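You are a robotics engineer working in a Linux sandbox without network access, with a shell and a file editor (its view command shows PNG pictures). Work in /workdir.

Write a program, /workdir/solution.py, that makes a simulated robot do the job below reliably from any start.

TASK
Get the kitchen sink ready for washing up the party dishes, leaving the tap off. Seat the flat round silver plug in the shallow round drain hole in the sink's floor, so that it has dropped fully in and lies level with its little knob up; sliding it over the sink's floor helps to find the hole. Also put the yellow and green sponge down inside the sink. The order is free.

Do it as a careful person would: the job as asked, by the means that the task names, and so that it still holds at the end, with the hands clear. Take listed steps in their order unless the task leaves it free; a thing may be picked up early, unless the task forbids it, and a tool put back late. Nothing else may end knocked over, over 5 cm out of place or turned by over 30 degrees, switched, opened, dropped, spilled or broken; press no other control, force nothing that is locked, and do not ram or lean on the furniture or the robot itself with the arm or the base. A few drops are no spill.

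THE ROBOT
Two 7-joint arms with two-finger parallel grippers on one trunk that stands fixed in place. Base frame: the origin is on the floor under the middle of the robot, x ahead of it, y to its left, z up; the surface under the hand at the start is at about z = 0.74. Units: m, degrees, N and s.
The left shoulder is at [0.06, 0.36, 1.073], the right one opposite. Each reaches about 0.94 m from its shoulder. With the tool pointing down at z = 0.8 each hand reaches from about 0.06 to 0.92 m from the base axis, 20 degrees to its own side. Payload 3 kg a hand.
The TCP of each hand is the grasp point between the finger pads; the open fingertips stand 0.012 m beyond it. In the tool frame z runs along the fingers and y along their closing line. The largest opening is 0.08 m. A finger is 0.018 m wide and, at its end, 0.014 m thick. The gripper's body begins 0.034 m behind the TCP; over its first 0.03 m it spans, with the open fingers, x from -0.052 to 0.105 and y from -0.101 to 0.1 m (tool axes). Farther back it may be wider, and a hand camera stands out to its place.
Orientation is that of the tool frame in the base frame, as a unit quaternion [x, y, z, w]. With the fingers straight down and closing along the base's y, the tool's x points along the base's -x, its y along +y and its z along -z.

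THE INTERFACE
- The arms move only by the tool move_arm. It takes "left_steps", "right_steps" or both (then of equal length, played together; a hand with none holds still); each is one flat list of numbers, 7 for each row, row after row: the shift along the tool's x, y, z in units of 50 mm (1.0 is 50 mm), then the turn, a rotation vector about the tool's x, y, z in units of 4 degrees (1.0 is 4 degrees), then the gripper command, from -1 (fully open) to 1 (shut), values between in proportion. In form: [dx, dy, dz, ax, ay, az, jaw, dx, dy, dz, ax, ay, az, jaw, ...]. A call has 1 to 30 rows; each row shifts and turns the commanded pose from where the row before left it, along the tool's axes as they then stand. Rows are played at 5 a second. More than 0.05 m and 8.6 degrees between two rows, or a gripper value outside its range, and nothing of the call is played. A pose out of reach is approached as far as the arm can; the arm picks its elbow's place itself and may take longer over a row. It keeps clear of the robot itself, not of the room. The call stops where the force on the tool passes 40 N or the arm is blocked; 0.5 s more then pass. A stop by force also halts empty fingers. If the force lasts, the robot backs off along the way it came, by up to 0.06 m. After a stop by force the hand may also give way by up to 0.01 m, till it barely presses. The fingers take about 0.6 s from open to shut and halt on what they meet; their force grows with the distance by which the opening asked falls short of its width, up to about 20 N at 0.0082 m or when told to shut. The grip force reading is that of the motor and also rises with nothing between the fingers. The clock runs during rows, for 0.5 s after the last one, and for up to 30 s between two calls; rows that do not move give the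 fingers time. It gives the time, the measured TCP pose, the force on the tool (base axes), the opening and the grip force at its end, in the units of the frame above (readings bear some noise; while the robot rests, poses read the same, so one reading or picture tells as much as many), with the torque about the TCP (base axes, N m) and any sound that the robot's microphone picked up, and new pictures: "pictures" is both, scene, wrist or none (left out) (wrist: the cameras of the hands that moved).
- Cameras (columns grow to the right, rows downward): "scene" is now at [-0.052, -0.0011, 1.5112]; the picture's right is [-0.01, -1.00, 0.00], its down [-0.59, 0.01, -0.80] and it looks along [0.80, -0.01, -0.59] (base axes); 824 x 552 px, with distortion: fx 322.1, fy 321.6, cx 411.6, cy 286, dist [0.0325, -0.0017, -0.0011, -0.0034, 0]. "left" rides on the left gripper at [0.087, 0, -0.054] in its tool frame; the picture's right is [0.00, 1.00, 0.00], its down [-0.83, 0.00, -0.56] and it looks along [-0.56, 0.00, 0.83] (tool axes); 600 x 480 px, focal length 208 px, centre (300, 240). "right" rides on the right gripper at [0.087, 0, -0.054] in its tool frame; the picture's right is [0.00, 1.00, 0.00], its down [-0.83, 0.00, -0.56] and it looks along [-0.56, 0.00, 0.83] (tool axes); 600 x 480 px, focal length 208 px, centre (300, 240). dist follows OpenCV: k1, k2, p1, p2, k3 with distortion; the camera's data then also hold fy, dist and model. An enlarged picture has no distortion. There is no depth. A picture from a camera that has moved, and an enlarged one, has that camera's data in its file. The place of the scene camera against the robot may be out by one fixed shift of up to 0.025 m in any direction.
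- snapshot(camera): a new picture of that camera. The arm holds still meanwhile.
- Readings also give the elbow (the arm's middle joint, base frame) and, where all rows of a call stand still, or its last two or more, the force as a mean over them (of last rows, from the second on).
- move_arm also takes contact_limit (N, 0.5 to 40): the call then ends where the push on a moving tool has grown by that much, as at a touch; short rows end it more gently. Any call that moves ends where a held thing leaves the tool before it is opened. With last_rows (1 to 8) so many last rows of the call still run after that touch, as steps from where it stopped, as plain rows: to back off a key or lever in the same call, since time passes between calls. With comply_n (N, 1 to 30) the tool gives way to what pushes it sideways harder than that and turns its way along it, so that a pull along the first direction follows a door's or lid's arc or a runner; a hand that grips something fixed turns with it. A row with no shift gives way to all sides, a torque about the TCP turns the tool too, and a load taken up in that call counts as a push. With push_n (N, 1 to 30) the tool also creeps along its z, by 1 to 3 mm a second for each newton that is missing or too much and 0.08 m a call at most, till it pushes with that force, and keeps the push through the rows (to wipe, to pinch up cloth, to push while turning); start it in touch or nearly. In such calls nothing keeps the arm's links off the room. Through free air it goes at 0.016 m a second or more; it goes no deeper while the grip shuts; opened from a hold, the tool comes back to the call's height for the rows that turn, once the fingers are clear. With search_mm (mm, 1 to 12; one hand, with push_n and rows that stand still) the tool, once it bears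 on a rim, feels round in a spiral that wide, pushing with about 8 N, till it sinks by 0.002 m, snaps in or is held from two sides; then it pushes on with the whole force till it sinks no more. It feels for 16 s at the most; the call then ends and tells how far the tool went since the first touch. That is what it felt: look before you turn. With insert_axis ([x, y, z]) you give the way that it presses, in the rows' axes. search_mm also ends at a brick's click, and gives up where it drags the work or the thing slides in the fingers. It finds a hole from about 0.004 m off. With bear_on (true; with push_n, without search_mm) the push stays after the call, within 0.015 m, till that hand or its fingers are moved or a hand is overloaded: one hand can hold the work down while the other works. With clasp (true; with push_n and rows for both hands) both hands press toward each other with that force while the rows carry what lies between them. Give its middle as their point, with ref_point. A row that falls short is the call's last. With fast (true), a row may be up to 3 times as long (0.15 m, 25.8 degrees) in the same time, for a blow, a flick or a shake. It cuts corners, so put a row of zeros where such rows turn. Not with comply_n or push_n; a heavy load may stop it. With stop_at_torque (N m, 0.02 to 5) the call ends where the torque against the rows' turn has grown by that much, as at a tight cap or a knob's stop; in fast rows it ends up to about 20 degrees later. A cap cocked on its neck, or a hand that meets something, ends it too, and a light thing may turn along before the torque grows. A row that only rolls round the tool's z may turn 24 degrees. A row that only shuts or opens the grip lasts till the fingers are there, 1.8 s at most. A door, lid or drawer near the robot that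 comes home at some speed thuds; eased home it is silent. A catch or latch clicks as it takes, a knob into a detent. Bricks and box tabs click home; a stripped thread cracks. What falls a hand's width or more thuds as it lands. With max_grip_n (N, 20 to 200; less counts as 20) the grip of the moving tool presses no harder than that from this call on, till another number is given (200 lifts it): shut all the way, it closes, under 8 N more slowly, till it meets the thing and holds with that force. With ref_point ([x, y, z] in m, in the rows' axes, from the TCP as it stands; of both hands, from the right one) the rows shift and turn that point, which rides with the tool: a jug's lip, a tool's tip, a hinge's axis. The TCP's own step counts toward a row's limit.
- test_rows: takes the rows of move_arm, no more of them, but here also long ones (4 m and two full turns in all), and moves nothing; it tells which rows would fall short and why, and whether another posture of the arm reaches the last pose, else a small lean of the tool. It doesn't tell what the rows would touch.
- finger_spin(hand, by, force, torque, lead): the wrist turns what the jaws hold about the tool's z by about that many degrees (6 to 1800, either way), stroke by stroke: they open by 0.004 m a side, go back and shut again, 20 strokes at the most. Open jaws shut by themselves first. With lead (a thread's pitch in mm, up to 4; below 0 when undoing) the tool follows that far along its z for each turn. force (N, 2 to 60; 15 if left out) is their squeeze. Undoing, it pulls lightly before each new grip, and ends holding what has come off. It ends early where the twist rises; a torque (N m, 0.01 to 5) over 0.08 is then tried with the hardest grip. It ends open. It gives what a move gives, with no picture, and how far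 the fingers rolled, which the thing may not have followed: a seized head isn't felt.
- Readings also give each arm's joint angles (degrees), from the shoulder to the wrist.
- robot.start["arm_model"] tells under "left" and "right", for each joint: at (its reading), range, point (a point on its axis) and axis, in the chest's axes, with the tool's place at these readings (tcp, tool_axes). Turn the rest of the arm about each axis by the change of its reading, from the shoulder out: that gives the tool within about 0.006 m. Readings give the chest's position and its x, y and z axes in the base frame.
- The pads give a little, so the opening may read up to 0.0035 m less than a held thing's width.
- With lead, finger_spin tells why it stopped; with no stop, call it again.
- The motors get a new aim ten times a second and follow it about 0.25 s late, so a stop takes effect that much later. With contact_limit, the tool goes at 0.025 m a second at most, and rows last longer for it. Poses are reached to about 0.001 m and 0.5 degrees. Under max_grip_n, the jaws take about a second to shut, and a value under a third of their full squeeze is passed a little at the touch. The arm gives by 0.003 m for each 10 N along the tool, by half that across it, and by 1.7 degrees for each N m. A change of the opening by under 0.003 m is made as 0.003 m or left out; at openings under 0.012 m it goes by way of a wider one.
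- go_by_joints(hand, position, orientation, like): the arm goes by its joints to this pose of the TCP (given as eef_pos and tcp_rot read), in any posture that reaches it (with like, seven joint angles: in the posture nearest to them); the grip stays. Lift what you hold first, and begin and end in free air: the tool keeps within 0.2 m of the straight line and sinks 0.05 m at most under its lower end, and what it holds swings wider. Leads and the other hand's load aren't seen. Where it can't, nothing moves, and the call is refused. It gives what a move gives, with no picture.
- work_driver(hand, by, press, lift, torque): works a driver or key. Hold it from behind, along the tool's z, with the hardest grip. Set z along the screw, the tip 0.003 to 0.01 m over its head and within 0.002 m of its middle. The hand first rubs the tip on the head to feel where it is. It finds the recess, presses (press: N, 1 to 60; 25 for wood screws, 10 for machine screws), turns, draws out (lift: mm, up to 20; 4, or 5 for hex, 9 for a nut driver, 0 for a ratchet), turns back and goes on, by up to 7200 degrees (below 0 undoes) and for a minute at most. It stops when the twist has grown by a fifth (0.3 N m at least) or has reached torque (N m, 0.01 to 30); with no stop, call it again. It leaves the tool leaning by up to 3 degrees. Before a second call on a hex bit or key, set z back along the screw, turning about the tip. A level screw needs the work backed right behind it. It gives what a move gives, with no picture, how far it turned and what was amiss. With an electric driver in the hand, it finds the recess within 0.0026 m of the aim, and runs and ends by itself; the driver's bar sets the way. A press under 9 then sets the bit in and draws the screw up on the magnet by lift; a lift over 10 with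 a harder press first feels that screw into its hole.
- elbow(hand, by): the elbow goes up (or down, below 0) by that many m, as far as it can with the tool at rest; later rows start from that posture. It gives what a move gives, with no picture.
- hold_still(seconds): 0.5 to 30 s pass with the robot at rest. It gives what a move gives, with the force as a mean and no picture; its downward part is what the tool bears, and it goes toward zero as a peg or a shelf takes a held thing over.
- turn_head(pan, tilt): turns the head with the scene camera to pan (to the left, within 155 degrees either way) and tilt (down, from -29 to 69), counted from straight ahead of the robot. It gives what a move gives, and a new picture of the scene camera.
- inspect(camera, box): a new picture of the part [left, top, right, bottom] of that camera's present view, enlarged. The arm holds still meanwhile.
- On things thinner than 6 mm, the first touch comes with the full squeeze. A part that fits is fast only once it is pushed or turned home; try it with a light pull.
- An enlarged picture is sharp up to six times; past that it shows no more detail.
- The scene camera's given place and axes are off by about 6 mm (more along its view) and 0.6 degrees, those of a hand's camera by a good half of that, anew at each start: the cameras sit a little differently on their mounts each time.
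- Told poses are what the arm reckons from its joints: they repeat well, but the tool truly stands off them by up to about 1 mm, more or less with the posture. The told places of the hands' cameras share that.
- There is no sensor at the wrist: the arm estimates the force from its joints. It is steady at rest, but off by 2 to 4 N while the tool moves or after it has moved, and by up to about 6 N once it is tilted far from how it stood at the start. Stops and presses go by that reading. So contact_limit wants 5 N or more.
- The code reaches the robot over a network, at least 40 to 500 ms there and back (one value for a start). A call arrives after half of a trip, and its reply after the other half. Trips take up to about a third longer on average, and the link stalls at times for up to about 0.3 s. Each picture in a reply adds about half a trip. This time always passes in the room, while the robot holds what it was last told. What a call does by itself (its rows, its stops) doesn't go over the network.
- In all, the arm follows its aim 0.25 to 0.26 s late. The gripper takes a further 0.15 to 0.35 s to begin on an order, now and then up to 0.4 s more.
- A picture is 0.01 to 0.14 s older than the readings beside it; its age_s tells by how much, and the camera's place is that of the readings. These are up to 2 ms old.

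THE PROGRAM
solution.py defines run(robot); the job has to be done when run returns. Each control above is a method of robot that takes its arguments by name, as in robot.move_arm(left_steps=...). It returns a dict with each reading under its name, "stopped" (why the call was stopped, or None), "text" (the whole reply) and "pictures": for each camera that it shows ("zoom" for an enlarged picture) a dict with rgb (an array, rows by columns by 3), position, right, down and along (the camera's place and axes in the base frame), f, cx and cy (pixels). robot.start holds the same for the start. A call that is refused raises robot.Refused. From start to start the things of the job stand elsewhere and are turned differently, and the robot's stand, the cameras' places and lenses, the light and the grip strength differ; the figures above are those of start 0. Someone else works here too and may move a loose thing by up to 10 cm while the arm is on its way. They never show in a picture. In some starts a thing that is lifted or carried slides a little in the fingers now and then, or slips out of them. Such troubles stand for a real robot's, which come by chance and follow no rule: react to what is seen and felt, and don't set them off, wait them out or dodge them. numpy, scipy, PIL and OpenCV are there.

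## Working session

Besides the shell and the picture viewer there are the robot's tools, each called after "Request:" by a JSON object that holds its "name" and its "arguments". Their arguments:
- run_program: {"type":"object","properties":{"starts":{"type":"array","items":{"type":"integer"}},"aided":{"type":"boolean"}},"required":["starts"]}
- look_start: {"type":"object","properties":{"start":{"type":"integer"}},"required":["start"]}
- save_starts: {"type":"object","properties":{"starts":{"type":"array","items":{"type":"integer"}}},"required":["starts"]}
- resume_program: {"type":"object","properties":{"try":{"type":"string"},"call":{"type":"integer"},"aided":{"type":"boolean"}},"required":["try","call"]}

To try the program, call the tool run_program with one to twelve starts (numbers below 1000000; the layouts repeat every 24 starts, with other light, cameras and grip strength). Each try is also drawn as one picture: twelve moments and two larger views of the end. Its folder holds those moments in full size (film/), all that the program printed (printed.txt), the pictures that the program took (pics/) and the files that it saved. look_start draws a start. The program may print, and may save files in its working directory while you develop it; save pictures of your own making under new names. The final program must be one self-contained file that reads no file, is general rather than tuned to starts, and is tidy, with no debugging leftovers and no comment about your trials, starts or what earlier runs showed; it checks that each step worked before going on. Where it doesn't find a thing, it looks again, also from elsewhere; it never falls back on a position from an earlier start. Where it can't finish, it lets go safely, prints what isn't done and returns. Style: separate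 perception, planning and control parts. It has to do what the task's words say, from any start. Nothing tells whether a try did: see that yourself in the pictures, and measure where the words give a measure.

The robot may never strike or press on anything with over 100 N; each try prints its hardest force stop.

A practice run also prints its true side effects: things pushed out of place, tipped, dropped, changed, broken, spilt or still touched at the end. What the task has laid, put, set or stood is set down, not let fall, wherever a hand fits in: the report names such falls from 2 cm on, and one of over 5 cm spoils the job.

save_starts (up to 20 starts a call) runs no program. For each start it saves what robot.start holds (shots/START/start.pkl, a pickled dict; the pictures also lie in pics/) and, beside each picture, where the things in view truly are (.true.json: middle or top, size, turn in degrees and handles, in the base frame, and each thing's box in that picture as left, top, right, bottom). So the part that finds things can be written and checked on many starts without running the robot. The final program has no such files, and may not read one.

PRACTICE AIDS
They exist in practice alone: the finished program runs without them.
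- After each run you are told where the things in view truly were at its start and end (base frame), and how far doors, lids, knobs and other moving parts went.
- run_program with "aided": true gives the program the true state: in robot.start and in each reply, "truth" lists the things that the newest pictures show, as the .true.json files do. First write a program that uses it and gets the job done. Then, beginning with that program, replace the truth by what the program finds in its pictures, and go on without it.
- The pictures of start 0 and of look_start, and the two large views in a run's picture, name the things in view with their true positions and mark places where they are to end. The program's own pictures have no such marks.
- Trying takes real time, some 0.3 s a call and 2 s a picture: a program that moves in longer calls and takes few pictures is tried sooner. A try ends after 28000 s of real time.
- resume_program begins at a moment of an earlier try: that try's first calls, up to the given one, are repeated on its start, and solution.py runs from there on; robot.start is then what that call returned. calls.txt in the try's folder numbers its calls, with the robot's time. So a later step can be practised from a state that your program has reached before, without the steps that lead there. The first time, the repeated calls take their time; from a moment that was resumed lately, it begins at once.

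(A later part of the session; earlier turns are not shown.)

```bash
cd /workdir && cat src/b_see.py
```

```text
# ------------------------------------------------------------------------------------------------
# Perception
# ------------------------------------------------------------------------------------------------

class View:
    """A picture with its camera. Convex bodies given as hidden_by are masked out."""

    def __init__(self, picture, hidden_by=()):
        self.rgb = np.float32(picture["rgb"])
        self.origin = np.array(picture["position"], float)
        self.axes = np.array([picture[name] for name in ("right", "down", "along")], float)
        self.focal = np.array([picture["f"], picture.get("fy", picture["f"])], float)
        self.middle = np.array([picture["cx"], picture["cy"]], float)
        self.distortion = picture.get("dist", np.zeros(5))
        self.open = np.ones(self.rgb.shape[:2], np.uint8)
        for corners in hidden_by:
            cv2.fillConvexPoly(self.open, cv2.convexHull(np.int32(self.project(corners))), 0)

    def project(self, points):
        x, y, depth = np.moveaxis((points - self.origin) @ self.axes.T, -1, 0)
        x, y = np.clip(np.array([x, y]) / np.maximum(depth, 1e-4), -4, 4)
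        k1, k2, p1, p2, k3 = self.distortion
        r2 = np.minimum(x * x + y * y, 4)
        gain = 1 + k1 * r2 + k2 * r2 ** 2 + k3 * r2 ** 3
        bent = np.stack([x * gain + 2 * p1 * x * y + p2 * (r2 + 2 * x * x),
                         y * gain + 2 * p2 * x * y + p1 * (r2 + 2 * y * y)], axis=-1)
        return self.middle + self.focal * bent

    def pixel_size(self, point):
        return distance(point, self.origin) / self.focal[0]

    def cast(self, points, z):
        """Where the lines of sight through these points meet the level z."""
        rays = points - self.origin
        return self.origin[:2] + rays[..., :2] * (z - self.origin[2]) / rays[..., 2:]


class Patch:
    """A square of a level surface, resampled from a view as if seen from straight above."""

    def __init__(self, view, centre, half, z, cell=None):
        self.view, self.z = view, z
        self.cell = cell or float(np.clip(view.pixel_size(lifted(centre, z)), 0.0005, 0.003))
        steps = np.arange(-half, half, self.cell)
        self.xy = centre + np.stack(np.meshgrid(steps, steps, indexing="ij"), axis=-1)
        pixels = np.float32(view.project(lifted(self.xy, z)))
        self.rgb = cv2.remap(view.rgb, pixels, None, cv2.INTER_LINEAR, borderMode=cv2.BORDER_REPLICATE)
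        self.seen = cv2.remap(view.open, pixels, None, cv2.INTER_NEAREST) > 0
        red, green, blue = np.moveaxis(np.log(cv2.GaussianBlur(self.rgb, (0, 0), 0.8) + 8), -1, 0)
        self.brightness, self.warmth, self.greenness = green, red - blue, 2 * green - red - blue

    def offsets(self, reach):
        """The offsets of a kernel's cells from its middle."""
        steps = np.arange(-np.ceil(reach / self.cell), np.ceil(reach / self.cell) + 1) * self.cell
        return np.stack(np.meshgrid(steps, steps, indexing="ij"), axis=-1)

    def annulus(self, inner, outer):
        radius = distance(self.offsets(outer + self.cell), 0)
        return np.clip(np.minimum(radius - inner, outer - radius) / self.cell + 0.5, 0, 1)

    def average(self, field, kernel, least_seen=0.5):
        """The kernel's mean of the field around every cell, over the cells that are seen."""
        def total(image, weights):
            return cv2.filter2D(np.float32(image), -1, np.float32(weights), borderType=cv2.BORDER_CONSTANT)
        weights = np.abs(kernel)
        seen = np.maximum(total(self.seen, weights), least_seen * weights.sum())
        return total(field * self.seen, kernel) / seen

    def peak(self, score, allowed=True):
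        """The place and the value of the highest score."""
        score = np.where(allowed, score, -np.inf)
        index = np.unravel_index(np.argmax(score), score.shape)
        return self.xy[index], float(score[index])

    def fill(self, outline):
        """The share of each cell that the convex hull of these points covers."""
        cells = (outline - self.xy[0, 0])[:, ::-1] / self.cell
        mask = np.zeros(self.seen.shape, np.uint8)
        cv2.fillConvexPoly(mask, cv2.convexHull(np.int32(np.round(cells * 16))), 255, cv2.LINE_AA, 4)
        return mask / np.float32(255)

    def level(self, field, where, percentile=50):
        values = field[where & self.seen]
        return float(np.percentile(values, percentile)) if values.size else 0.0


def opened(mask, cells):
    return cv2.morphologyEx(np.uint8(mask), cv2.MORPH_OPEN, np.ones((cells, cells), np.uint8)) > 0


def closed(mask, cells):
    return cv2.morphologyEx(np.uint8(mask), cv2.MORPH_CLOSE, np.ones((cells, cells), np.uint8)) > 0


def wood_mask(patch, where):
    """Wood is told from steel by its warmth, judged against the warmest part of this region."""
    typical = patch.level(patch.warmth, where, 70)
    return patch.warmth > max(typical - 0.36, 0.5 * typical)


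def sponge_mask(patch):
    """Its green and its yellow both have more green than the mean of red and blue."""
    return patch.greenness > patch.level(patch.greenness, patch.seen, 30) + 0.35


def sponge_spot(patch):
    return closed(opened(sponge_mask(patch), 3), 5) & patch.seen


def cloth_mask(patch):
    blue = patch.warmth < -0.25
    return closed(opened(blue, 3), int(0.04 / patch.cell))


def roundness(patch, radius):
    """For every cell, how well edges follow a circle of this radius around it: 0 to 1."""
    width = max(0.002, 1.5 * patch.cell)
    image = np.log(cv2.GaussianBlur(patch.rgb, (0, 0), 0.7) + 25)
    slope = cv2.Sobel(image, cv2.CV_32F, 0, 1) / 8 + 1j * cv2.Sobel(image, cv2.CV_32F, 1, 0) / 8
    edges = (slope ** 2).mean(-1) / ((np.abs(slope) ** 2).mean(-1) + 0.06 ** 2)
    ring = patch.annulus(radius - width / 2, radius + width / 2)
    offsets = patch.offsets(radius + width / 2 + patch.cell)
    twice = 2 * np.arctan2(offsets[..., 1], offsets[..., 0])
    along = patch.average(edges.real, ring * np.cos(twice)) + patch.average(edges.imag, ring * np.sin(twice))
    return along * 2 / np.pi


def find_sink(view):
    """Match the outline of the steel rim in the wooden worktop."""
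    patch = Patch(view, np.array([0.75, 0.0]), 1.0, WORKTOP_Z, 0.007)
    wood = wood_mask(patch, distance(patch.xy, [0.6, 0.0]) < 0.45)
    offsets = patch.offsets(0.5)
    best, best_score = None, 0.6
    for yaw in np.arange(-70, 70.1, 1.0):
        model = Sink(np.zeros(2), yaw)
        depth = model.inside_rim(offsets)
        beside = (depth < 0) & (model.local(offsets)[..., 0] < RIM_BACK - 0.05)
        steel = patch.average(~wood, (depth > 0) & (depth < 0.03), 0.8)
        around = patch.average(wood, beside * ((depth > -0.03) * 1.0 + (depth > -0.09)), 0.8)
        centre, score = patch.peak(steel + around - 1)
        if score > best_score:
            best, best_score = Sink(centre, yaw), score
    return best


def search_area(sink, patch, near, reach, in_bowl):
    """The cells of the bowl's floor, or of the worktop, within reach of a point."""
    if in_bowl:
        past_rim = sink.inside_bowl(patch.view.cast(lifted(patch.xy, patch.z), WORKTOP_Z)) > 0
        surface = (sink.inside_bowl(patch.xy) > 0.01) & past_rim
    else:
        surface = (sink.inside_worktop(patch.xy) > 0) & (sink.inside_bowl(patch.xy) < 0)
    return surface & patch.seen & (distance(patch.xy, near) < reach)


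def plug_at(xy, base):
    return Thing(PLUG, xy, base, (2 * PLUG_RADIUS, 2 * PLUG_RADIUS, PLUG_HEIGHT))


def find_drain(view, sink, reach, least_showing=0.8):
    """The middle of the drain's black ring, unless too much of it is covered."""
    patch = Patch(view, sink.drain, reach + 0.06, FLOOR_Z)
    dark = patch.brightness < patch.level(patch.brightness, patch.seen) - 0.7
    inside, ring, outside = (patch.average(dark, patch.annulus(*radii)) for radii in DRAIN_RINGS)
    xy, best = patch.peak(ring - (inside + outside) / 2, distance(patch.xy, sink.drain) < reach)
    return xy if best > least_showing else None


def grey_spot(patch, sink):
    """For every cell, how much it looks like the middle of a grey disc that lies on the wood."""
    worktop = (sink.inside_worktop(patch.xy) > 0) & (sink.inside_rim(patch.xy) < 0)
    wood = wood_mask(patch, worktop)
    dark = patch.brightness < patch.level(patch.brightness, wood & worktop) - 0.9
    grey = worktop & ~(wood | dark | sponge_mask(patch) | cloth_mask(patch))
    return (patch.average(grey, patch.annulus(-1, PLUG_RADIUS - 0.003), 0.8)
            - patch.average(grey, patch.annulus(PLUG_RADIUS + 0.001, PLUG_RADIUS + 0.013)))


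def plug_spots(view, sink, near, reach, in_bowl, least_score):
    """Up to three places, the best first, where the picture shows the circles of an upright plug."""
    base = FLOOR_Z if in_bowl else WORKTOP_Z
    patch = Patch(view, near, reach + 0.06, base)
    score = sum(roundness(Patch(view, near, reach + 0.06, base + height, patch.cell), radius)
                for radius, height in PLUG_CIRCLES)
    allowed = search_area(sink, patch, near, reach, in_bowl)
    if not in_bowl:
        score += grey_spot(patch, sink)
    elif find_drain(view, sink, 0.008, 0.45) is not None:
        allowed &= distance(patch.xy, sink.drain) > 0.018
    spots = []
    while len(spots) < 3:
        xy, best = patch.peak(score, allowed)
        if best < least_score:
            break
        spots.append(xy)
        allowed &= distance(patch.xy, xy) > PLUG_RADIUS
    return spots


def find_plug(view, sink, near, reach, in_bowl, least_score=1.15):
    spots = plug_spots(view, sink, near, reach, in_bowl, least_score)
    return plug_at(spots[0], FLOOR_Z if in_bowl else WORKTOP_Z) if spots else None


def sponge_misfit(patch, spot, sponge):
    """How badly the sponge's outline, as the camera would see it, matches the spot: 0 to 1."""
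    outline = patch.fill(patch.view.cast(sponge.corners(), patch.z)) * patch.seen
    return 1 - np.minimum(outline, spot).sum() / max(np.maximum(outline, spot).sum(), 1)


def find_sponge(view, sink, near, reach, in_bowl):
    """Fit a box to the largest green and yellow spot."""
    base = FLOOR_Z if in_bowl else WORKTOP_Z
    patch = Patch(view, near, reach + 0.1, base + 0.02)
    count, labels = cv2.connectedComponents(np.uint8(sponge_spot(patch)))
    area = search_area(sink, patch, near, reach, in_bowl)
    sizes = np.bincount(labels[area], minlength=count)[1:] * patch.cell ** 2
    if not sizes.size or sizes.max() < 0.001:
        return None
    middle = patch.xy[labels == 1 + np.argmax(sizes)].mean(0)
    patch = Patch(view, middle, 0.12, base + 0.02, max(patch.cell, 0.001))
    spot = sponge_spot(patch)

    def sponge(size, values):
        return Thing(SPONGE, middle + values[:2] / 1000, base, size, values[2])

    def misfit(values, size):
        return sponge_misfit(patch, spot, sponge(size, values))

    fits = []
    for handicap, size in zip((0, 0.12, 0.12), SPONGE_SIZES):
        start = min((np.array([0.0, 0.0, yaw]) for yaw in range(0, 180, 10)), key=lambda v: misfit(v, size))
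        fit = minimize(misfit, start, (size,), "Nelder-Mead",
                       options=dict(initial_simplex=start + 8 * np.eye(4, 3), xatol=0.3, fatol=0.001))
        fits.append((fit.fun + handicap, sponge(size, fit.x)))
    error, best = min(fits, key=lambda fit: fit[0])
    return best if error < 0.45 else None


def find_again(view, sink, thing):
    """The thing as it is seen from close by, if it still lies about where it did."""
    if thing.kind == PLUG:
        return find_plug(view, sink, thing.xy, 0.04, thing.in_bowl, 0.6)
    return find_sponge(view, sink, thing.xy, 0.04, thing.in_bowl)


def lies_in_place(view, sink, thing):
    """Whether the thing is where it was, seen from so near that only a part of it shows."""
    if thing.kind == PLUG:
        plug = find_again(view, sink, thing)
        return plug is not None and distance(plug.xy, thing.xy) < 0.012
    patch = Patch(view, thing.xy, 0.12, thing.base + 0.02, 0.001)
    return sponge_misfit(patch, sponge_spot(patch), thing) < 0.36


class WorktopMap:
    """What else is on the worktop: whatever is neither wood, sink nor flat cloth may stand tall."""

    def __init__(self, view, sink, centre, things):
        self.patch = patch = Patch(view, centre, 0.5, WORKTOP_Z, 0.004)
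        worktop = patch.seen & (sink.inside_worktop(patch.xy) > 0.01) & (sink.inside_rim(patch.xy) < -0.008)
        for thing in things:
            outline = patch.fill(view.cast(thing.corners(), WORKTOP_Z))
            worktop &= cv2.dilate(outline, np.ones((3, 3))) == 0
        glare = patch.rgb.min(-1) > 200
        covered = opened(worktop & ~wood_mask(patch, worktop) & ~glare, 4)
        cloth = cv2.dilate(np.uint8(cloth_mask(patch) & worktop), np.ones((9, 9))) > 0
        self._to_covered = self._distances(covered)
        self._to_tall = self._distances(opened(covered & ~cloth, 4))
        self._to_unseen = self._distances(~patch.seen)

    def _distances(self, mask):
        outside, inside = (cv2.distanceTransform(np.uint8(m), cv2.DIST_L2, 5) for m in (~mask, mask))
        return np.clip((outside - inside) * self.patch.cell, -1, 1)

    def _look_up(self, field, xy):
        cells = np.clip(np.int32(np.round((xy - self.patch.xy[0, 0]) / self.patch.cell)), 0, len(field) - 1)
        return field[cells[..., 0], cells[..., 1]]

    def to_covered(self, xy):
        return self._look_up(self._to_covered, xy)

    def to_tall(self, xy):
        return self._look_up(self._to_tall, xy)

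    def to_unseen(self, xy):
        return self._look_up(self._to_unseen, xy)
```

```bash
cd /workdir && cat src/z_hook.py && cat dev/summ.py dev/ed.py && ls runs && python3 dev/summ.py runs/016_start66 runs/016_start69
```

```text
# ---- development hook (not part of the final program)
import pickle as _pk, builtins as _bi
_TR = []
def print(*a):
    t = ' '.join(str(x) for x in a); _TR.append(t)
    if not t.startswith(('  ', 'MOVE')): _bi.print(t)
_LOG = []
_STATE = dict(truth={}, n=0, last=None)
def _syaw(t):
    c = np.array(t['corners'])[:, :2]; e = max([c[1] - c[0], c[2] - c[1]], key=np.linalg.norm); return bearing(e)
class _Spy:
    def __init__(s, r): s._r = r; s.start = r.start; s.Refused = r.Refused; s._take(r.start)
    def _take(s, rep):
        if rep.get('pictures') and rep.get('truth') is not None:
            new = {t['name']: t for t in rep['truth']}
            _STATE['truth'] = {**_STATE['truth'], **new} if 'zoom' in rep['pictures'] else new
    def __getattr__(s, name):
        f = getattr(s._r, name)
        def g(**k):
            rep = f(**k); _STATE['n'] += 1; s._take(rep)
            if name == 'move_arm':
                h = 'left' if 'left_steps' in k else 'right'; _STATE['last'] = rep
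                print('  #%d t%.1f %s rows %d %s -> %s w %.4f F %s E %s %s' % (_STATE['n'], rep['time'], h[0], len(k[h + '_steps']) // 7, k.get('contact_limit', ''), rep[h + '_eef_pos'], rep[h + '_gripper_width'], rep[h + '_force'], np.round(rep[h + '_elbow'], 2).tolist(), (rep['stopped'] or '')[:90]))
            if name == 'move_arm' and 'short' in rep['text']: print('  #SHORT', [l for l in rep['text'].split('\n') if 'short' in l], rep[h + '_joint angles'])
            if name == 'test_rows' and 'every row' not in rep['text']: print('  #%d test' % _STATE['n'], rep['text'][:300].replace('\n', ' '))
            for cam, p in (rep.get('pictures') or {}).items():
                l = _STATE['last'] or s.start
                _LOG.append(dict(n=_STATE['n'], cam=cam, src=k.get('camera'), pic={a: b for a, b in p.items() if a != 'rgb'}, truth=_STATE['truth'], calls=[],
                                 read={a: b for a, b in l.items() if a.endswith(('_pos', '_rot', '_width'))}))
            return rep
        return g
_run, _choose = run, Job.choose
def _err(kind, got):
    t = _STATE['truth'].get(kind)
    if not t: return 'no truth'
    txt = 'true %s tilt %s top %s' % (t['centre'], t.get('tilt'), t.get('top_z'))
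    if got is None: return txt
    e = 'err %s' % np.round((got.xy - t['centre'][:2]) * 1000, 1).tolist()
    if kind == SPONGE and 'corners' in t: e += ' yaw %d h %.3f' % ((got.yaw - _syaw(t) + 90) % 180 - 90, got.size[2])
    return e + ' ' + txt
def _wrap(name, kind):
    f = globals()[name]
    def g(view, sink, near, reach, in_bowl, *a):
        got = f(view, sink, near, reach, in_bowl, *a)
        _LOG[-1]['calls'].append((name, sink.centre, sink.yaw, near, reach, in_bowl))
        if name != 'plug_spots': print('    see #%d' % _STATE['n'], name[5:], 'bowl' if in_bowl else 'top', 'r%.3f' % reach, got and np.round(got.xy, 4), _err(kind, got))
        return got
    globals()[name] = g
_wrap('find_plug', PLUG); _wrap('find_sponge', SPONGE); _wrap('plug_spots', PLUG)
_lies, _find_drain = lies_in_place, find_drain
def lies_in_place(view, sink, thing):
    ok = _lies(view, sink, thing); _LOG[-1]['calls'].append(('place', sink.centre, sink.yaw, thing.__dict__, 0, thing.in_bowl))
    print('    in place', thing.kind, ok, _err(thing.kind, thing)); return ok
def find_drain(view, sink, reach, *a):
    got = _find_drain(view, sink, reach, *a); t = _STATE['truth'].get('kitchen sink plug hole')
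    if a: return got
    if t: _STATE['drain'] = np.array(t['top'][:2])
    true = _STATE.get('drain')
    _LOG[-1]['calls'].append(('drain', sink.centre, sink.yaw, sink.drain, reach, True))
    print('    see drain', None if got is None else np.round(got, 4), 'err', None if got is None or true is None else np.round((got - true) * 1000, 1))
    return got
def _pp(p): return '%s y%.0f p%.0f' % (np.round(p.position, 3), p.yaw, p.pitch)
def _c(self, thing):
    m = _choose(self, thing)
    if m: print('MOVE', thing.kind, m.side, 'grip' if m.gripped else 'DRAG', 'final' if m.final else 'stage', _pp(m.contact), '->', _pp(m.goal), 'gaps %.3f %.3f' % (self.planner.gap(m.side, m.contact), self.planner.gap(m.side, m.goal)))
    return m
Job.choose = _c
def run(robot):
    _LOG.clear(); _TR.clear(); _STATE.update(truth={}, n=0, last=None, drain=None)
    try: _run(_Spy(robot))
    finally: _pk.dump(_LOG, open('log.pkl', 'wb')); open('trace.txt', 'w').write('\n'.join(_TR) + '\n')
import sys,re,glob
for d in sys.argv[1:]:
    import os; L=open(d+('/trace.txt' if os.path.exists(d+'/trace.txt') else '/printed.txt')).read().split('\n'); print('==',d)
    for prev,l in zip(['']+L,L):
        if l.startswith('MOVE'): print('  ',re.sub(r'\s+',' ',l)[5:])
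        elif 'left the tool' in l: print('      LOST',re.sub(r'\s+',' ',l)[:95])
        elif l.startswith('  #') and 'stopped' in l and 'as much as was asked' not in l: print('      STOP',l[:200])
        elif l.startswith('  #SHORT'): print('     ',l[:260])
        elif l.startswith('  #') and ' test ' in l:
            if ' test ' not in prev: print('      ',l[:160])
        elif l and not l.startswith('  ') and 'slipped out' not in l: print('   >',l[:200])
A,B,C,D,Z=('/workdir/src/'+x for x in('a_head.py','b_see.py','c_plan.py','d_do.py','z_hook.py'))
def sub(f,a,b,cnt=1):
    s=open(f).read(); assert a in s,(f,a); open(f,'w').write(s.replace(a,b,cnt))
def between(f,a,b,new):
    s=open(f).read(); i=s.index(a); j=s.index(b,i); open(f,'w').write(s[:i]+new+s[j:])
003_start1
004_start1
004_start2
005_start5
006_start13
007_start13
008_start13
009_start18
010_start6
011_start0
012_start0
012_start1
013_start13
013_start18
013_start22
013_start7
014_start100
014_start101
014_start104
014_start105
014_start106
014_start107
014_start119
014_start18
015_start18
016_start66
016_start69
== runs/016_start66
   plug right DRAG stage [ 0.904 -0.053 0.932] y200 p-40 -> [ 0.824 -0.055 0.932] y200 p-40 gaps 0.023 0.023
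   > Trying the plug again: it is no longer where it was seen.
   plug right DRAG stage [ 0.834 -0.064 0.932] y170 p-20 -> [ 0.754 -0.057 0.932] y170 p-20 gaps 0.044 0.044
   plug right grip stage [ 0.853 -0.068 0.932] y185 p-20 -> [ 0.742 -0.053 0.932] y185 p-20 gaps 0.045 0.045
   plug right grip final [ 0.734 -0.052 0.93 ] y40 p0 -> [ 0.818 -0.387 0.76 ] y44 p0 gaps 0.047 0.050
   sponge left DRAG stage [0.766 0.198 0.954] y18 p0 -> [0.699 0.154 0.954] y18 p0 gaps 0.054 0.071
   > Trying the sponge again: the fingertips did not find it.
   sponge left DRAG stage [0.763 0.204 0.954] y33 p0 -> [0.695 0.162 0.954] y33 p0 gaps 0.058 0.071
   > Trying the sponge again: the fingertips did not find it.
   sponge left grip stage [0.776 0.213 0.932] y-67 p-20 -> [0.648 0.105 0.932] y-67 p-20 gaps 0.039 0.044
   sponge right grip final [0.642 0.1 0.929] y-66 p0 -> [ 0.786 -0.516 0.759] y-76 p0 gaps 0.046 0.033
   > The plug is seated in the drain and the sponge lies in the sink.
== runs/016_start69
   plug right grip final [0.623 0.022 0.93 ] y-11 p0 -> [ 0.824 -0.389 0.76 ] y-16 p0 gaps 0.047 0.050
   sponge left DRAG stage [0.818 0.197 0.954] y49 p0 -> [0.754 0.149 0.954] y49 p0 gaps 0.056 0.071
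   > Trying the sponge again: the fingertips did not find it.
   sponge left DRAG stage [0.82 0.191 0.954] y-132 p0 -> [0.757 0.141 0.954] y-132 p0 gaps 0.050 0.071
   > Trying the sponge again: the fingertips did not find it.
   sponge left grip stage [0.832 0.196 0.929] y80 p0 -> [0.659 0.09 0.929] y80 p0 gaps 0.046 0.046
   sponge right grip final [0.655 0.085 0.929] y80 p0 -> [ 0.792 -0.519 0.759] y-76 p0 gaps 0.046 0.033
   > The plug is seated in the drain and the sponge lies in the sink.
```

```bash
cd /workdir && cut -c1-220 runs/016_start66/trace.txt | head -110
```

```text
  #1 t3.0 l rows 12  -> [0.36, 0.4203, 1.2691] w 0.0801 F [0.8, 0.0, 0.8] E [-0.1, 0.39, 1.36] 
  #2 t4.6 r rows 5  -> [0.3594, -0.4202, 1.2704] w 0.0801 F [-1.6, 1.3, -1.0] E [-0.1, -0.36, 1.36] 
    see #3 plug top r0.750 [ 0.936 -0.036] err [5.0, 11.0] true [0.931, -0.047, 0.923] tilt 0 top None
    see #3 sponge top r0.750 [0.7756 0.22  ] err [-2.4, 12.0] yaw -3 h 0.032 true [0.778, 0.208, 0.926] tilt None top 0.942
  #4 t11.6 r rows 17  -> [0.7564, -0.3836, 1.0007] w 0.0801 F [-2.2, 0.6, 0.9] E [0.29, -0.36, 1.31] 
    see drain [ 0.8179 -0.3865] err [-5.1  3.5]
    see #7 plug bowl r0.015 None true [0.931, -0.047, 0.923] tilt 0 top None
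    see #7 sponge bowl r0.260 None true [0.778, 0.208, 0.926] tilt None top 0.942
  #8 t16.2 r rows 15  -> [0.6974, -0.0817, 1.2005] w 0.0801 F [-1.2, -0.3, 0.1] E [0.27, -0.28, 1.31] 
    see #10 plug top r0.015 [ 0.9277 -0.0448] err [-3.3, 2.2] true [0.931, -0.047, 0.923] tilt 0 top None
    see #10 sponge top r0.350 [0.7692 0.2073] err [-8.8, -0.7] yaw -2 h 0.032 true [0.778, 0.208, 0.926] tilt None top 0.942
MOVE plug right DRAG stage [ 0.904 -0.053  0.932] y200 p-40 -> [ 0.824 -0.055  0.932] y200 p-40 gaps 0.023 0.023
  #12 t23.7 r rows 30  -> [0.8618, -0.068, 1.2002] w 0.0801 F [-1.2, 1.0, -1.2] E [0.32, -0.31, 1.26] 
  #13 t32.6 r rows 22 12 -> [0.9033, -0.0528, 0.9927] w 0.0801 F [-1.6, 0.9, -0.2] E [0.37, -0.29, 1.16] 
    see #14 plug top r0.040 None true [0.858, -0.069, 0.923] tilt 0 top None
  #15 t34.5 r rows 5  -> [0.9032, -0.053, 1.0331] w 0.0801 F [-1.9, 2.1, -0.7] E [0.36, -0.29, 1.17] 
Trying the plug again: it is no longer where it was seen.
  #16 t41.1 r rows 30  -> [0.6857, -0.1085, 1.2008] w 0.0801 F [-2.2, 0.3, 0.2] E [0.28, -0.28, 1.3] 
  #17 t42.6 r rows 5  -> [0.7006, -0.096, 1.2007] w 0.0801 F [-2.1, 1.3, -0.4] E [0.27, -0.28, 1.31] 
    see #19 plug top r0.015 [ 0.8534 -0.0669] err [-4.6, 2.1] true [0.858, -0.069, 0.923] tilt 0 top None
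    see #19 sponge top r0.350 [0.7696 0.208 ] err [-8.4, 0.0] yaw 0 h 0.032 true [0.778, 0.208, 0.926] tilt None top 0.942
MOVE plug right DRAG stage [ 0.834 -0.064  0.932] y170 p-20 -> [ 0.754 -0.057  0.932] y170 p-20 gaps 0.044 0.044
  #21 t49.3 r rows 25  -> [0.7772, -0.0853, 1.2004] w 0.0801 F [-0.8, -0.4, -0.8] E [0.29, -0.29, 1.29] 
  #22 t58.4 r rows 22 12 -> [0.8334, -0.0629, 0.9925] w 0.0801 F [-0.8, 0.8, 0.8] E [0.34, -0.27, 1.21] 
    see #23 plug top r0.040 [ 0.8605 -0.0709] err [2.5, -1.9] true [0.858, -0.069, 0.923] tilt 0 top None
  #24 t59.9 r rows 3  -> [0.8403, -0.0675, 0.9673] w 0.0801 F [-1.3, 0.3, 1.0] E [0.35, -0.27, 1.19] 
  #25 t61.3 r rows 1  -> [0.8404, -0.0674, 0.9672] w 0.0000 F [-1.0, 1.0, 0.3] E [0.35, -0.27, 1.19] 
  #26 t63.9 r rows 14 6 -> [0.8408, -0.0676, 0.9464] w 0.0000 F [-0.9, 0.6, 1.3] E [0.35, -0.27, 1.19] stopped in row 10 (right hand): the force on the tool changed by as much as was asked; the
  #27 t65.2 r rows 7 6 -> [0.8406, -0.0677, 0.9463] w 0.0000 F [-0.8, -0.1, 1.6] E [0.35, -0.27, 1.19] stopped in row 3 (right hand): the force on the tool changed by as much as was asked; the 
  #28 t67.8 r rows 10  -> [0.7539, -0.0572, 0.9446] w 0.0000 F [-0.1, -1.0, -0.8] E [0.31, -0.29, 1.27] 
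  #29 t69.2 r rows 4  -> [0.7534, -0.0571, 0.9792] w 0.0000 F [-1.2, -0.5, -0.4] E [0.3, -0.29, 1.28] 
  #30 t70.5 r rows 1  -> [0.7538, -0.0572, 0.9799] w 0.0795 F [-0.8, 0.0, -0.1] E [0.3, -0.29, 1.28] 
  #31 t71.9 r rows 4  -> [0.7535, -0.0569, 1.02] w 0.0795 F [-0.9, 0.7, -1.2] E [0.29, -0.29, 1.29] 
  #32 t78.8 r rows 30  -> [0.6809, -0.0893, 1.2] w 0.0795 F [-0.6, 0.8, 0.8] E [0.25, -0.29, 1.33] 
    see #34 plug top r0.015 [ 0.8534 -0.0677] err [-4.6, 1.3] true [0.858, -0.069, 0.923] tilt 0 top None
    see #34 sponge top r0.350 [0.7698 0.2057] err [-8.2, -2.3] yaw 0 h 0.032 true [0.778, 0.208, 0.926] tilt None top 0.942
MOVE plug right grip stage [ 0.853 -0.068  0.932] y185 p-20 -> [ 0.742 -0.053  0.932] y185 p-20 gaps 0.045 0.045
  #36 t85.5 r rows 25  -> [0.7928, -0.0907, 1.1999] w 0.0795 F [-1.8, -0.1, 0.8] E [0.3, -0.3, 1.29] 
  #37 t94.7 r rows 22 12 -> [0.8538, -0.0668, 0.9935] w 0.0795 F [-1.1, 0.9, 1.5] E [0.35, -0.28, 1.19] 
    see #38 plug top r0.040 [ 0.8606 -0.0697] err [2.6, -0.7] true [0.858, -0.069, 0.923] tilt 0 top None
  #39 t96.1 r rows 3  -> [0.8607, -0.0688, 0.9686] w 0.0795 F [-2.1, 0.4, 0.6] E [0.36, -0.27, 1.17] 
  #40 t97.8 r rows 3 12 -> [0.8607, -0.0685, 0.9403] w 0.0795 F [-2.1, 0.2, -1.0] E [0.36, -0.28, 1.16] 
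    see #41 plug top r0.040 [ 0.8607 -0.0707] err [2.7, -1.7] true [0.858, -0.069, 0.923] tilt 0 top None
    in place plug True err [2.6, -0.7] true [0.858, -0.069, 0.923] tilt 0 top None
  #42 t99.3 r rows 1  -> [0.8607, -0.0685, 0.9403] w 0.0396 F [-1.9, 0.1, -1.0] E [0.36, -0.28, 1.16] 
  #43 t100.7 r rows 4 6 -> [0.8611, -0.0688, 0.93] w 0.0396 F [-1.1, -0.6, 2.5] E [0.36, -0.27, 1.16] 
  #44 t101.5 r rows 1  -> [0.8611, -0.0688, 0.9301] w 0.0396 F [-0.8, -0.6, 1.6] E [0.36, -0.27, 1.16] 
  #45 t102.7 r rows 1  -> [0.8609, -0.0685, 0.9303] w 0.0201 F [-1.8, 0.9, 1.6] E [0.36, -0.27, 1.16] 
  #46 t103.9 r rows 3  -> [0.8616, -0.0684, 0.9578] w 0.0201 F [-2.6, -0.1, -1.1] E [0.36, -0.27, 1.17] 
  #47 t105.3 r rows 4  -> [0.7418, -0.0522, 0.9583] w 0.0201 F [-0.9, -0.8, -0.7] E [0.3, -0.3, 1.29] 
  #48 t108.1 r rows 11 6 -> [0.7416, -0.0522, 0.9307] w 0.0201 F [-1.1, 0.0, 5.2] E [0.31, -0.3, 1.28] 
  #49 t110.1 r rows 1  -> [0.7415, -0.0522, 0.9306] w 0.0801 F [-0.8, 0.4, 1.1] E [0.31, -0.3, 1.28] 
  #50 t111.7 r rows 5  -> [0.7417, -0.0527, 0.9676] w 0.0801 F [-2.3, 1.2, -0.2] E [0.3, -0.3, 1.29] 
  #51 t112.5 r rows 1  -> [0.742, -0.0519, 0.971] w 0.0801 F [-0.7, -0.6, -1.0] E [0.3, -0.3, 1.29] 
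  #52 t119.1 r rows 30  -> [0.6724, -0.0844, 1.1994] w 0.0801 F [-0.2, 0.2, -0.8] E [0.25, -0.29, 1.33] 
  #53 t119.9 r rows 1  -> [0.6697, -0.0859, 1.2002] w 0.0801 F [-1.5, -0.5, 0.2] E [0.24, -0.29, 1.34] 
    see #55 plug top r0.015 [ 0.7337 -0.0523] err [-5.3, 0.7] true [0.739, -0.053, 0.923] tilt 0 top None
    see #55 sponge top r0.350 [0.7717 0.2069] err [-6.3, -1.1] yaw 0 h 0.032 true [0.778, 0.208, 0.926] tilt None top 0.942
MOVE plug right grip final [ 0.734 -0.052  0.93 ] y40 p0 -> [ 0.818 -0.387  0.76 ] y44 p0 gaps 0.047 0.050
  #57 t122.9 r rows 3  -> [0.6927, -0.072, 1.2007] w 0.0801 F [-3.0, 0.5, 0.5] E [0.27, -0.28, 1.31] 
  #58 t132.1 r rows 22 12 -> [0.7337, -0.0511, 0.9911] w 0.0801 F [-2.1, 1.1, -0.4] E [0.31, -0.26, 1.26] 
    see #59 plug top r0.040 [ 0.7329 -0.0538] err [-6.1, -0.8] true [0.739, -0.053, 0.923] tilt 0 top None
  #60 t133.5 r rows 3  -> [0.7332, -0.0522, 0.9666] w 0.0801 F [-1.7, -0.1, 0.7] E [0.31, -0.26, 1.26] 
  #61 t135.2 r rows 3 12 -> [0.7333, -0.0521, 0.9386] w 0.0801 F [-0.6, 0.0, 0.9] E [0.32, -0.26, 1.25] 
    see #62 plug top r0.040 [ 0.7328 -0.0534] err [-6.2, -0.4] true [0.739, -0.053, 0.923] tilt 0 top None
    in place plug True err [-6.1, -0.8] true [0.739, -0.053, 0.923] tilt 0 top None
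  #63 t136.8 r rows 1  -> [0.7333, -0.0521, 0.9388] w 0.0399 F [-0.5, 0.1, 1.0] E [0.32, -0.26, 1.25] 
  #64 t138.2 r rows 4 6 -> [0.733, -0.0521, 0.9281] w 0.0399 F [-1.3, 0.6, 3.3] E [0.32, -0.26, 1.25] 
  #65 t139.0 r rows 1  -> [0.7329, -0.0521, 0.9281] w 0.0399 F [-1.2, 0.6, 2.3] E [0.32, -0.26, 1.25] 
  #66 t140.2 r rows 1  -> [0.733, -0.0523, 0.9285] w 0.0198 F [-2.3, -0.4, 1.5] E [0.32, -0.26, 1.25] 
  #67 t141.4 r rows 3  -> [0.7336, -0.0521, 0.9564] w 0.0198 F [-2.3, 0.5, 0.0] E [0.31, -0.26, 1.25] 
  #68 t144.8 r rows 14  -> [0.8185, -0.384, 0.7857] w 0.0198 F [-1.7, 0.9, 0.5] E [0.38, -0.38, 1.16] 
  #69 t147.6 r rows 11 6 -> [0.8182, -0.3838, 0.7586] w 0.0198 F [-0.3, 0.3, 1.5] E [0.38, -0.38, 1.14] stopped in row 11 (right hand): the force on the tool changed by as much as was asked; the
  #70 t148.8 r rows 2 6 -> [0.8184, -0.3843, 0.7587] w 0.0198 F [-1.4, 1.1, 3.0] E [0.38, -0.38, 1.14] stopped in row 2 (right hand): the force on the tool changed by as much as was asked; the 
  #71 t149.8 r rows 2 12 -> [0.8186, -0.3843, 0.7584] w 0.0198 F [-5.0, 1.1, 9.3] E [0.38, -0.38, 1.14] 
  #72 t151.8 r rows 1  -> [0.8184, -0.3846, 0.7582] w 0.0801 F [-1.5, 0.6, 0.1] E [0.38, -0.38, 1.14] 
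  #73 t153.4 r rows 5  -> [0.8177, -0.384, 0.7931] w 0.0801 F [-0.7, 0.9, 0.0] E [0.37, -0.38, 1.17] 
  #74 t154.2 r rows 1  -> [0.8189, -0.3844, 0.7988] w 0.0801 F [-0.1, -0.2, -1.9] E [0.37, -0.38, 1.17] 
  #75 t158.0 r rows 16  -> [0.7585, -0.384, 1.0006] w 0.0801 F [-2.6, -0.4, 0.4] E [0.29, -0.36, 1.3] 
    see drain None err None
    see #78 plug bowl r0.015 [ 0.816  -0.3794] err [-5.0, 2.6] true [0.821, -0.382, 0.753] tilt 0 top None
    see #78 sponge bowl r0.260 None true [0.778, 0.208, 0.926] tilt None top 0.942
  #79 t162.8 r rows 16  -> [0.8187, -0.3845, 0.7934] w 0.0801 F [-1.3, -0.1, -0.1] E [0.37, -0.38, 1.16] 
  #80 t164.6 r rows 3 12 -> [0.8177, -0.3844, 0.7652] w 0.0801 F [-1.5, -0.5, 0.3] E [0.38, -0.38, 1.14] 
    see #81 plug bowl r0.040 [ 0.8153 -0.3829] err [-5.7, -0.9] true [0.821, -0.382, 0.753] tilt 0 top None
    in place plug True err [-5.0, 2.6] true [0.821, -0.382, 0.753] tilt 0 top None
  #82 t166.1 r rows 1  -> [0.8179, -0.3844, 0.7657] w 0.0399 F [-1.2, -0.6, 0.4] E [0.38, -0.38, 1.15] 
  #83 t167.6 r rows 4 6 -> [0.8181, -0.3848, 0.7579] w 0.0399 F [-2.8, 0.2, 1.7] E [0.38, -0.38, 1.14] stopped in row 4 (right hand): the force on the tool changed by as much as was asked; the 
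  #84 t168.9 r rows 2 6 -> [0.8184, -0.3845, 0.7579] w 0.0399 F [-3.0, 0.3, 2.0] E [0.38, -0.38, 1.14] stopped in row 2 (right hand): the force on the tool changed by as much as was asked; the 
  #85 t169.7 r rows 1  -> [0.8186, -0.3846, 0.7588] w 0.0399 F [-2.8, -0.3, 0.4] E [0.38, -0.38, 1.14] 
  #86 t171.2 r rows 1  -> [0.8185, -0.3846, 0.7589] w 0.0198 F [-2.8, -0.2, 0.1] E [0.38, -0.38, 1.14] 
  #87 t172.3 r rows 3  -> [0.8202, -0.3913, 0.7592] w 0.0198 F [-2.7, 0.6, 1.7] E [0.38, -0.38, 1.14] 
  #88 t173.3 r rows 2 12 -> [0.8206, -0.3913, 0.759] w 0.0198 F [-7.8, 0.7, 10.0] E [0.38, -0.38, 1.14] 
  #89 t175.2 r rows 1  -> [0.8206, -0.3913, 0.7591] w 0.0801 F [-3.0, 0.7, 1.2] E [0.38, -0.38, 1.14] 
  #90 t176.8 r rows 5  -> [0.8198, -0.3916, 0.7942] w 0.0801 F [-1.5, 0.3, -0.2] E [0.37, -0.38, 1.16] 
  #91 t177.5 r rows 1  -> [0.8211, -0.3914, 0.7986] w 0.0801 F [-1.4, 0.8, 0.6] E [0.37, -0.38, 1.16] 
  #92 t181.3 r rows 16  -> [0.7579, -0.3858, 0.9997] w 0.0801 F [-2.3, 1.2, 0.1] E [0.29, -0.37, 1.3] 
    see drain None err None
    see #95 plug bowl r0.015 [ 0.8191 -0.3864] err [-4.9, 2.6] true [0.824, -0.389, 0.753] tilt 0 top None
    see #95 sponge bowl r0.260 None true [0.778, 0.208, 0.926] tilt None top 0.942
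  #96 t183.8 r rows 5  -> [0.758, -0.3858, 1.0393] w 0.0801 F [-2.2, 2.4, -1.0] E [0.28, -0.37, 1.31] 
  #97 t185.0 r rows 3  -> [0.7581, -0.3858, 0.9995] w 0.0801 F [-3.0, 0.3, 0.5] E [0.29, -0.37, 1.3] 
    see drain None err None
    see #100 plug bowl r0.015 [ 0.8189 -0.386 ] err [-5.1, 3.0] true [0.824, -0.389, 0.753] tilt 0 top None
    see #100 sponge bowl r0.260 None true [0.778, 0.208, 0.926] tilt None top 0.942
  #101 t190.0 r rows 18  -> [0.3602, -0.4216, 1.2681] w 0.0801 F [-0.5, 0.0, 0.9] E [-0.1, -0.35, 1.36] 
  #102 t192.6 l rows 10  -> [0.6939, 0.2233, 1.2008] w 0.0801 F [0.3, -0.4, -0.1] E [0.23, 0.32, 1.35] 
    see #103 sponge top r0.350 [0.7784 0.207 ] err [0.4, -1.0] yaw 0 h 0.032 true [0.778, 0.208, 0.926] tilt None top 0.942
MOVE sponge left DRAG stage [0.766 0.198 0.954] y18 p0 -> [0.699 0.154 0.954] y18 p0 gaps 0.054 0.071
  #105 t195.0 l rows 5  -> [0.736, 0.2056, 1.1991] w 0.0801 F [0.0, 0.1, 0.2] E [0.28, 0.3, 1.31] 
```

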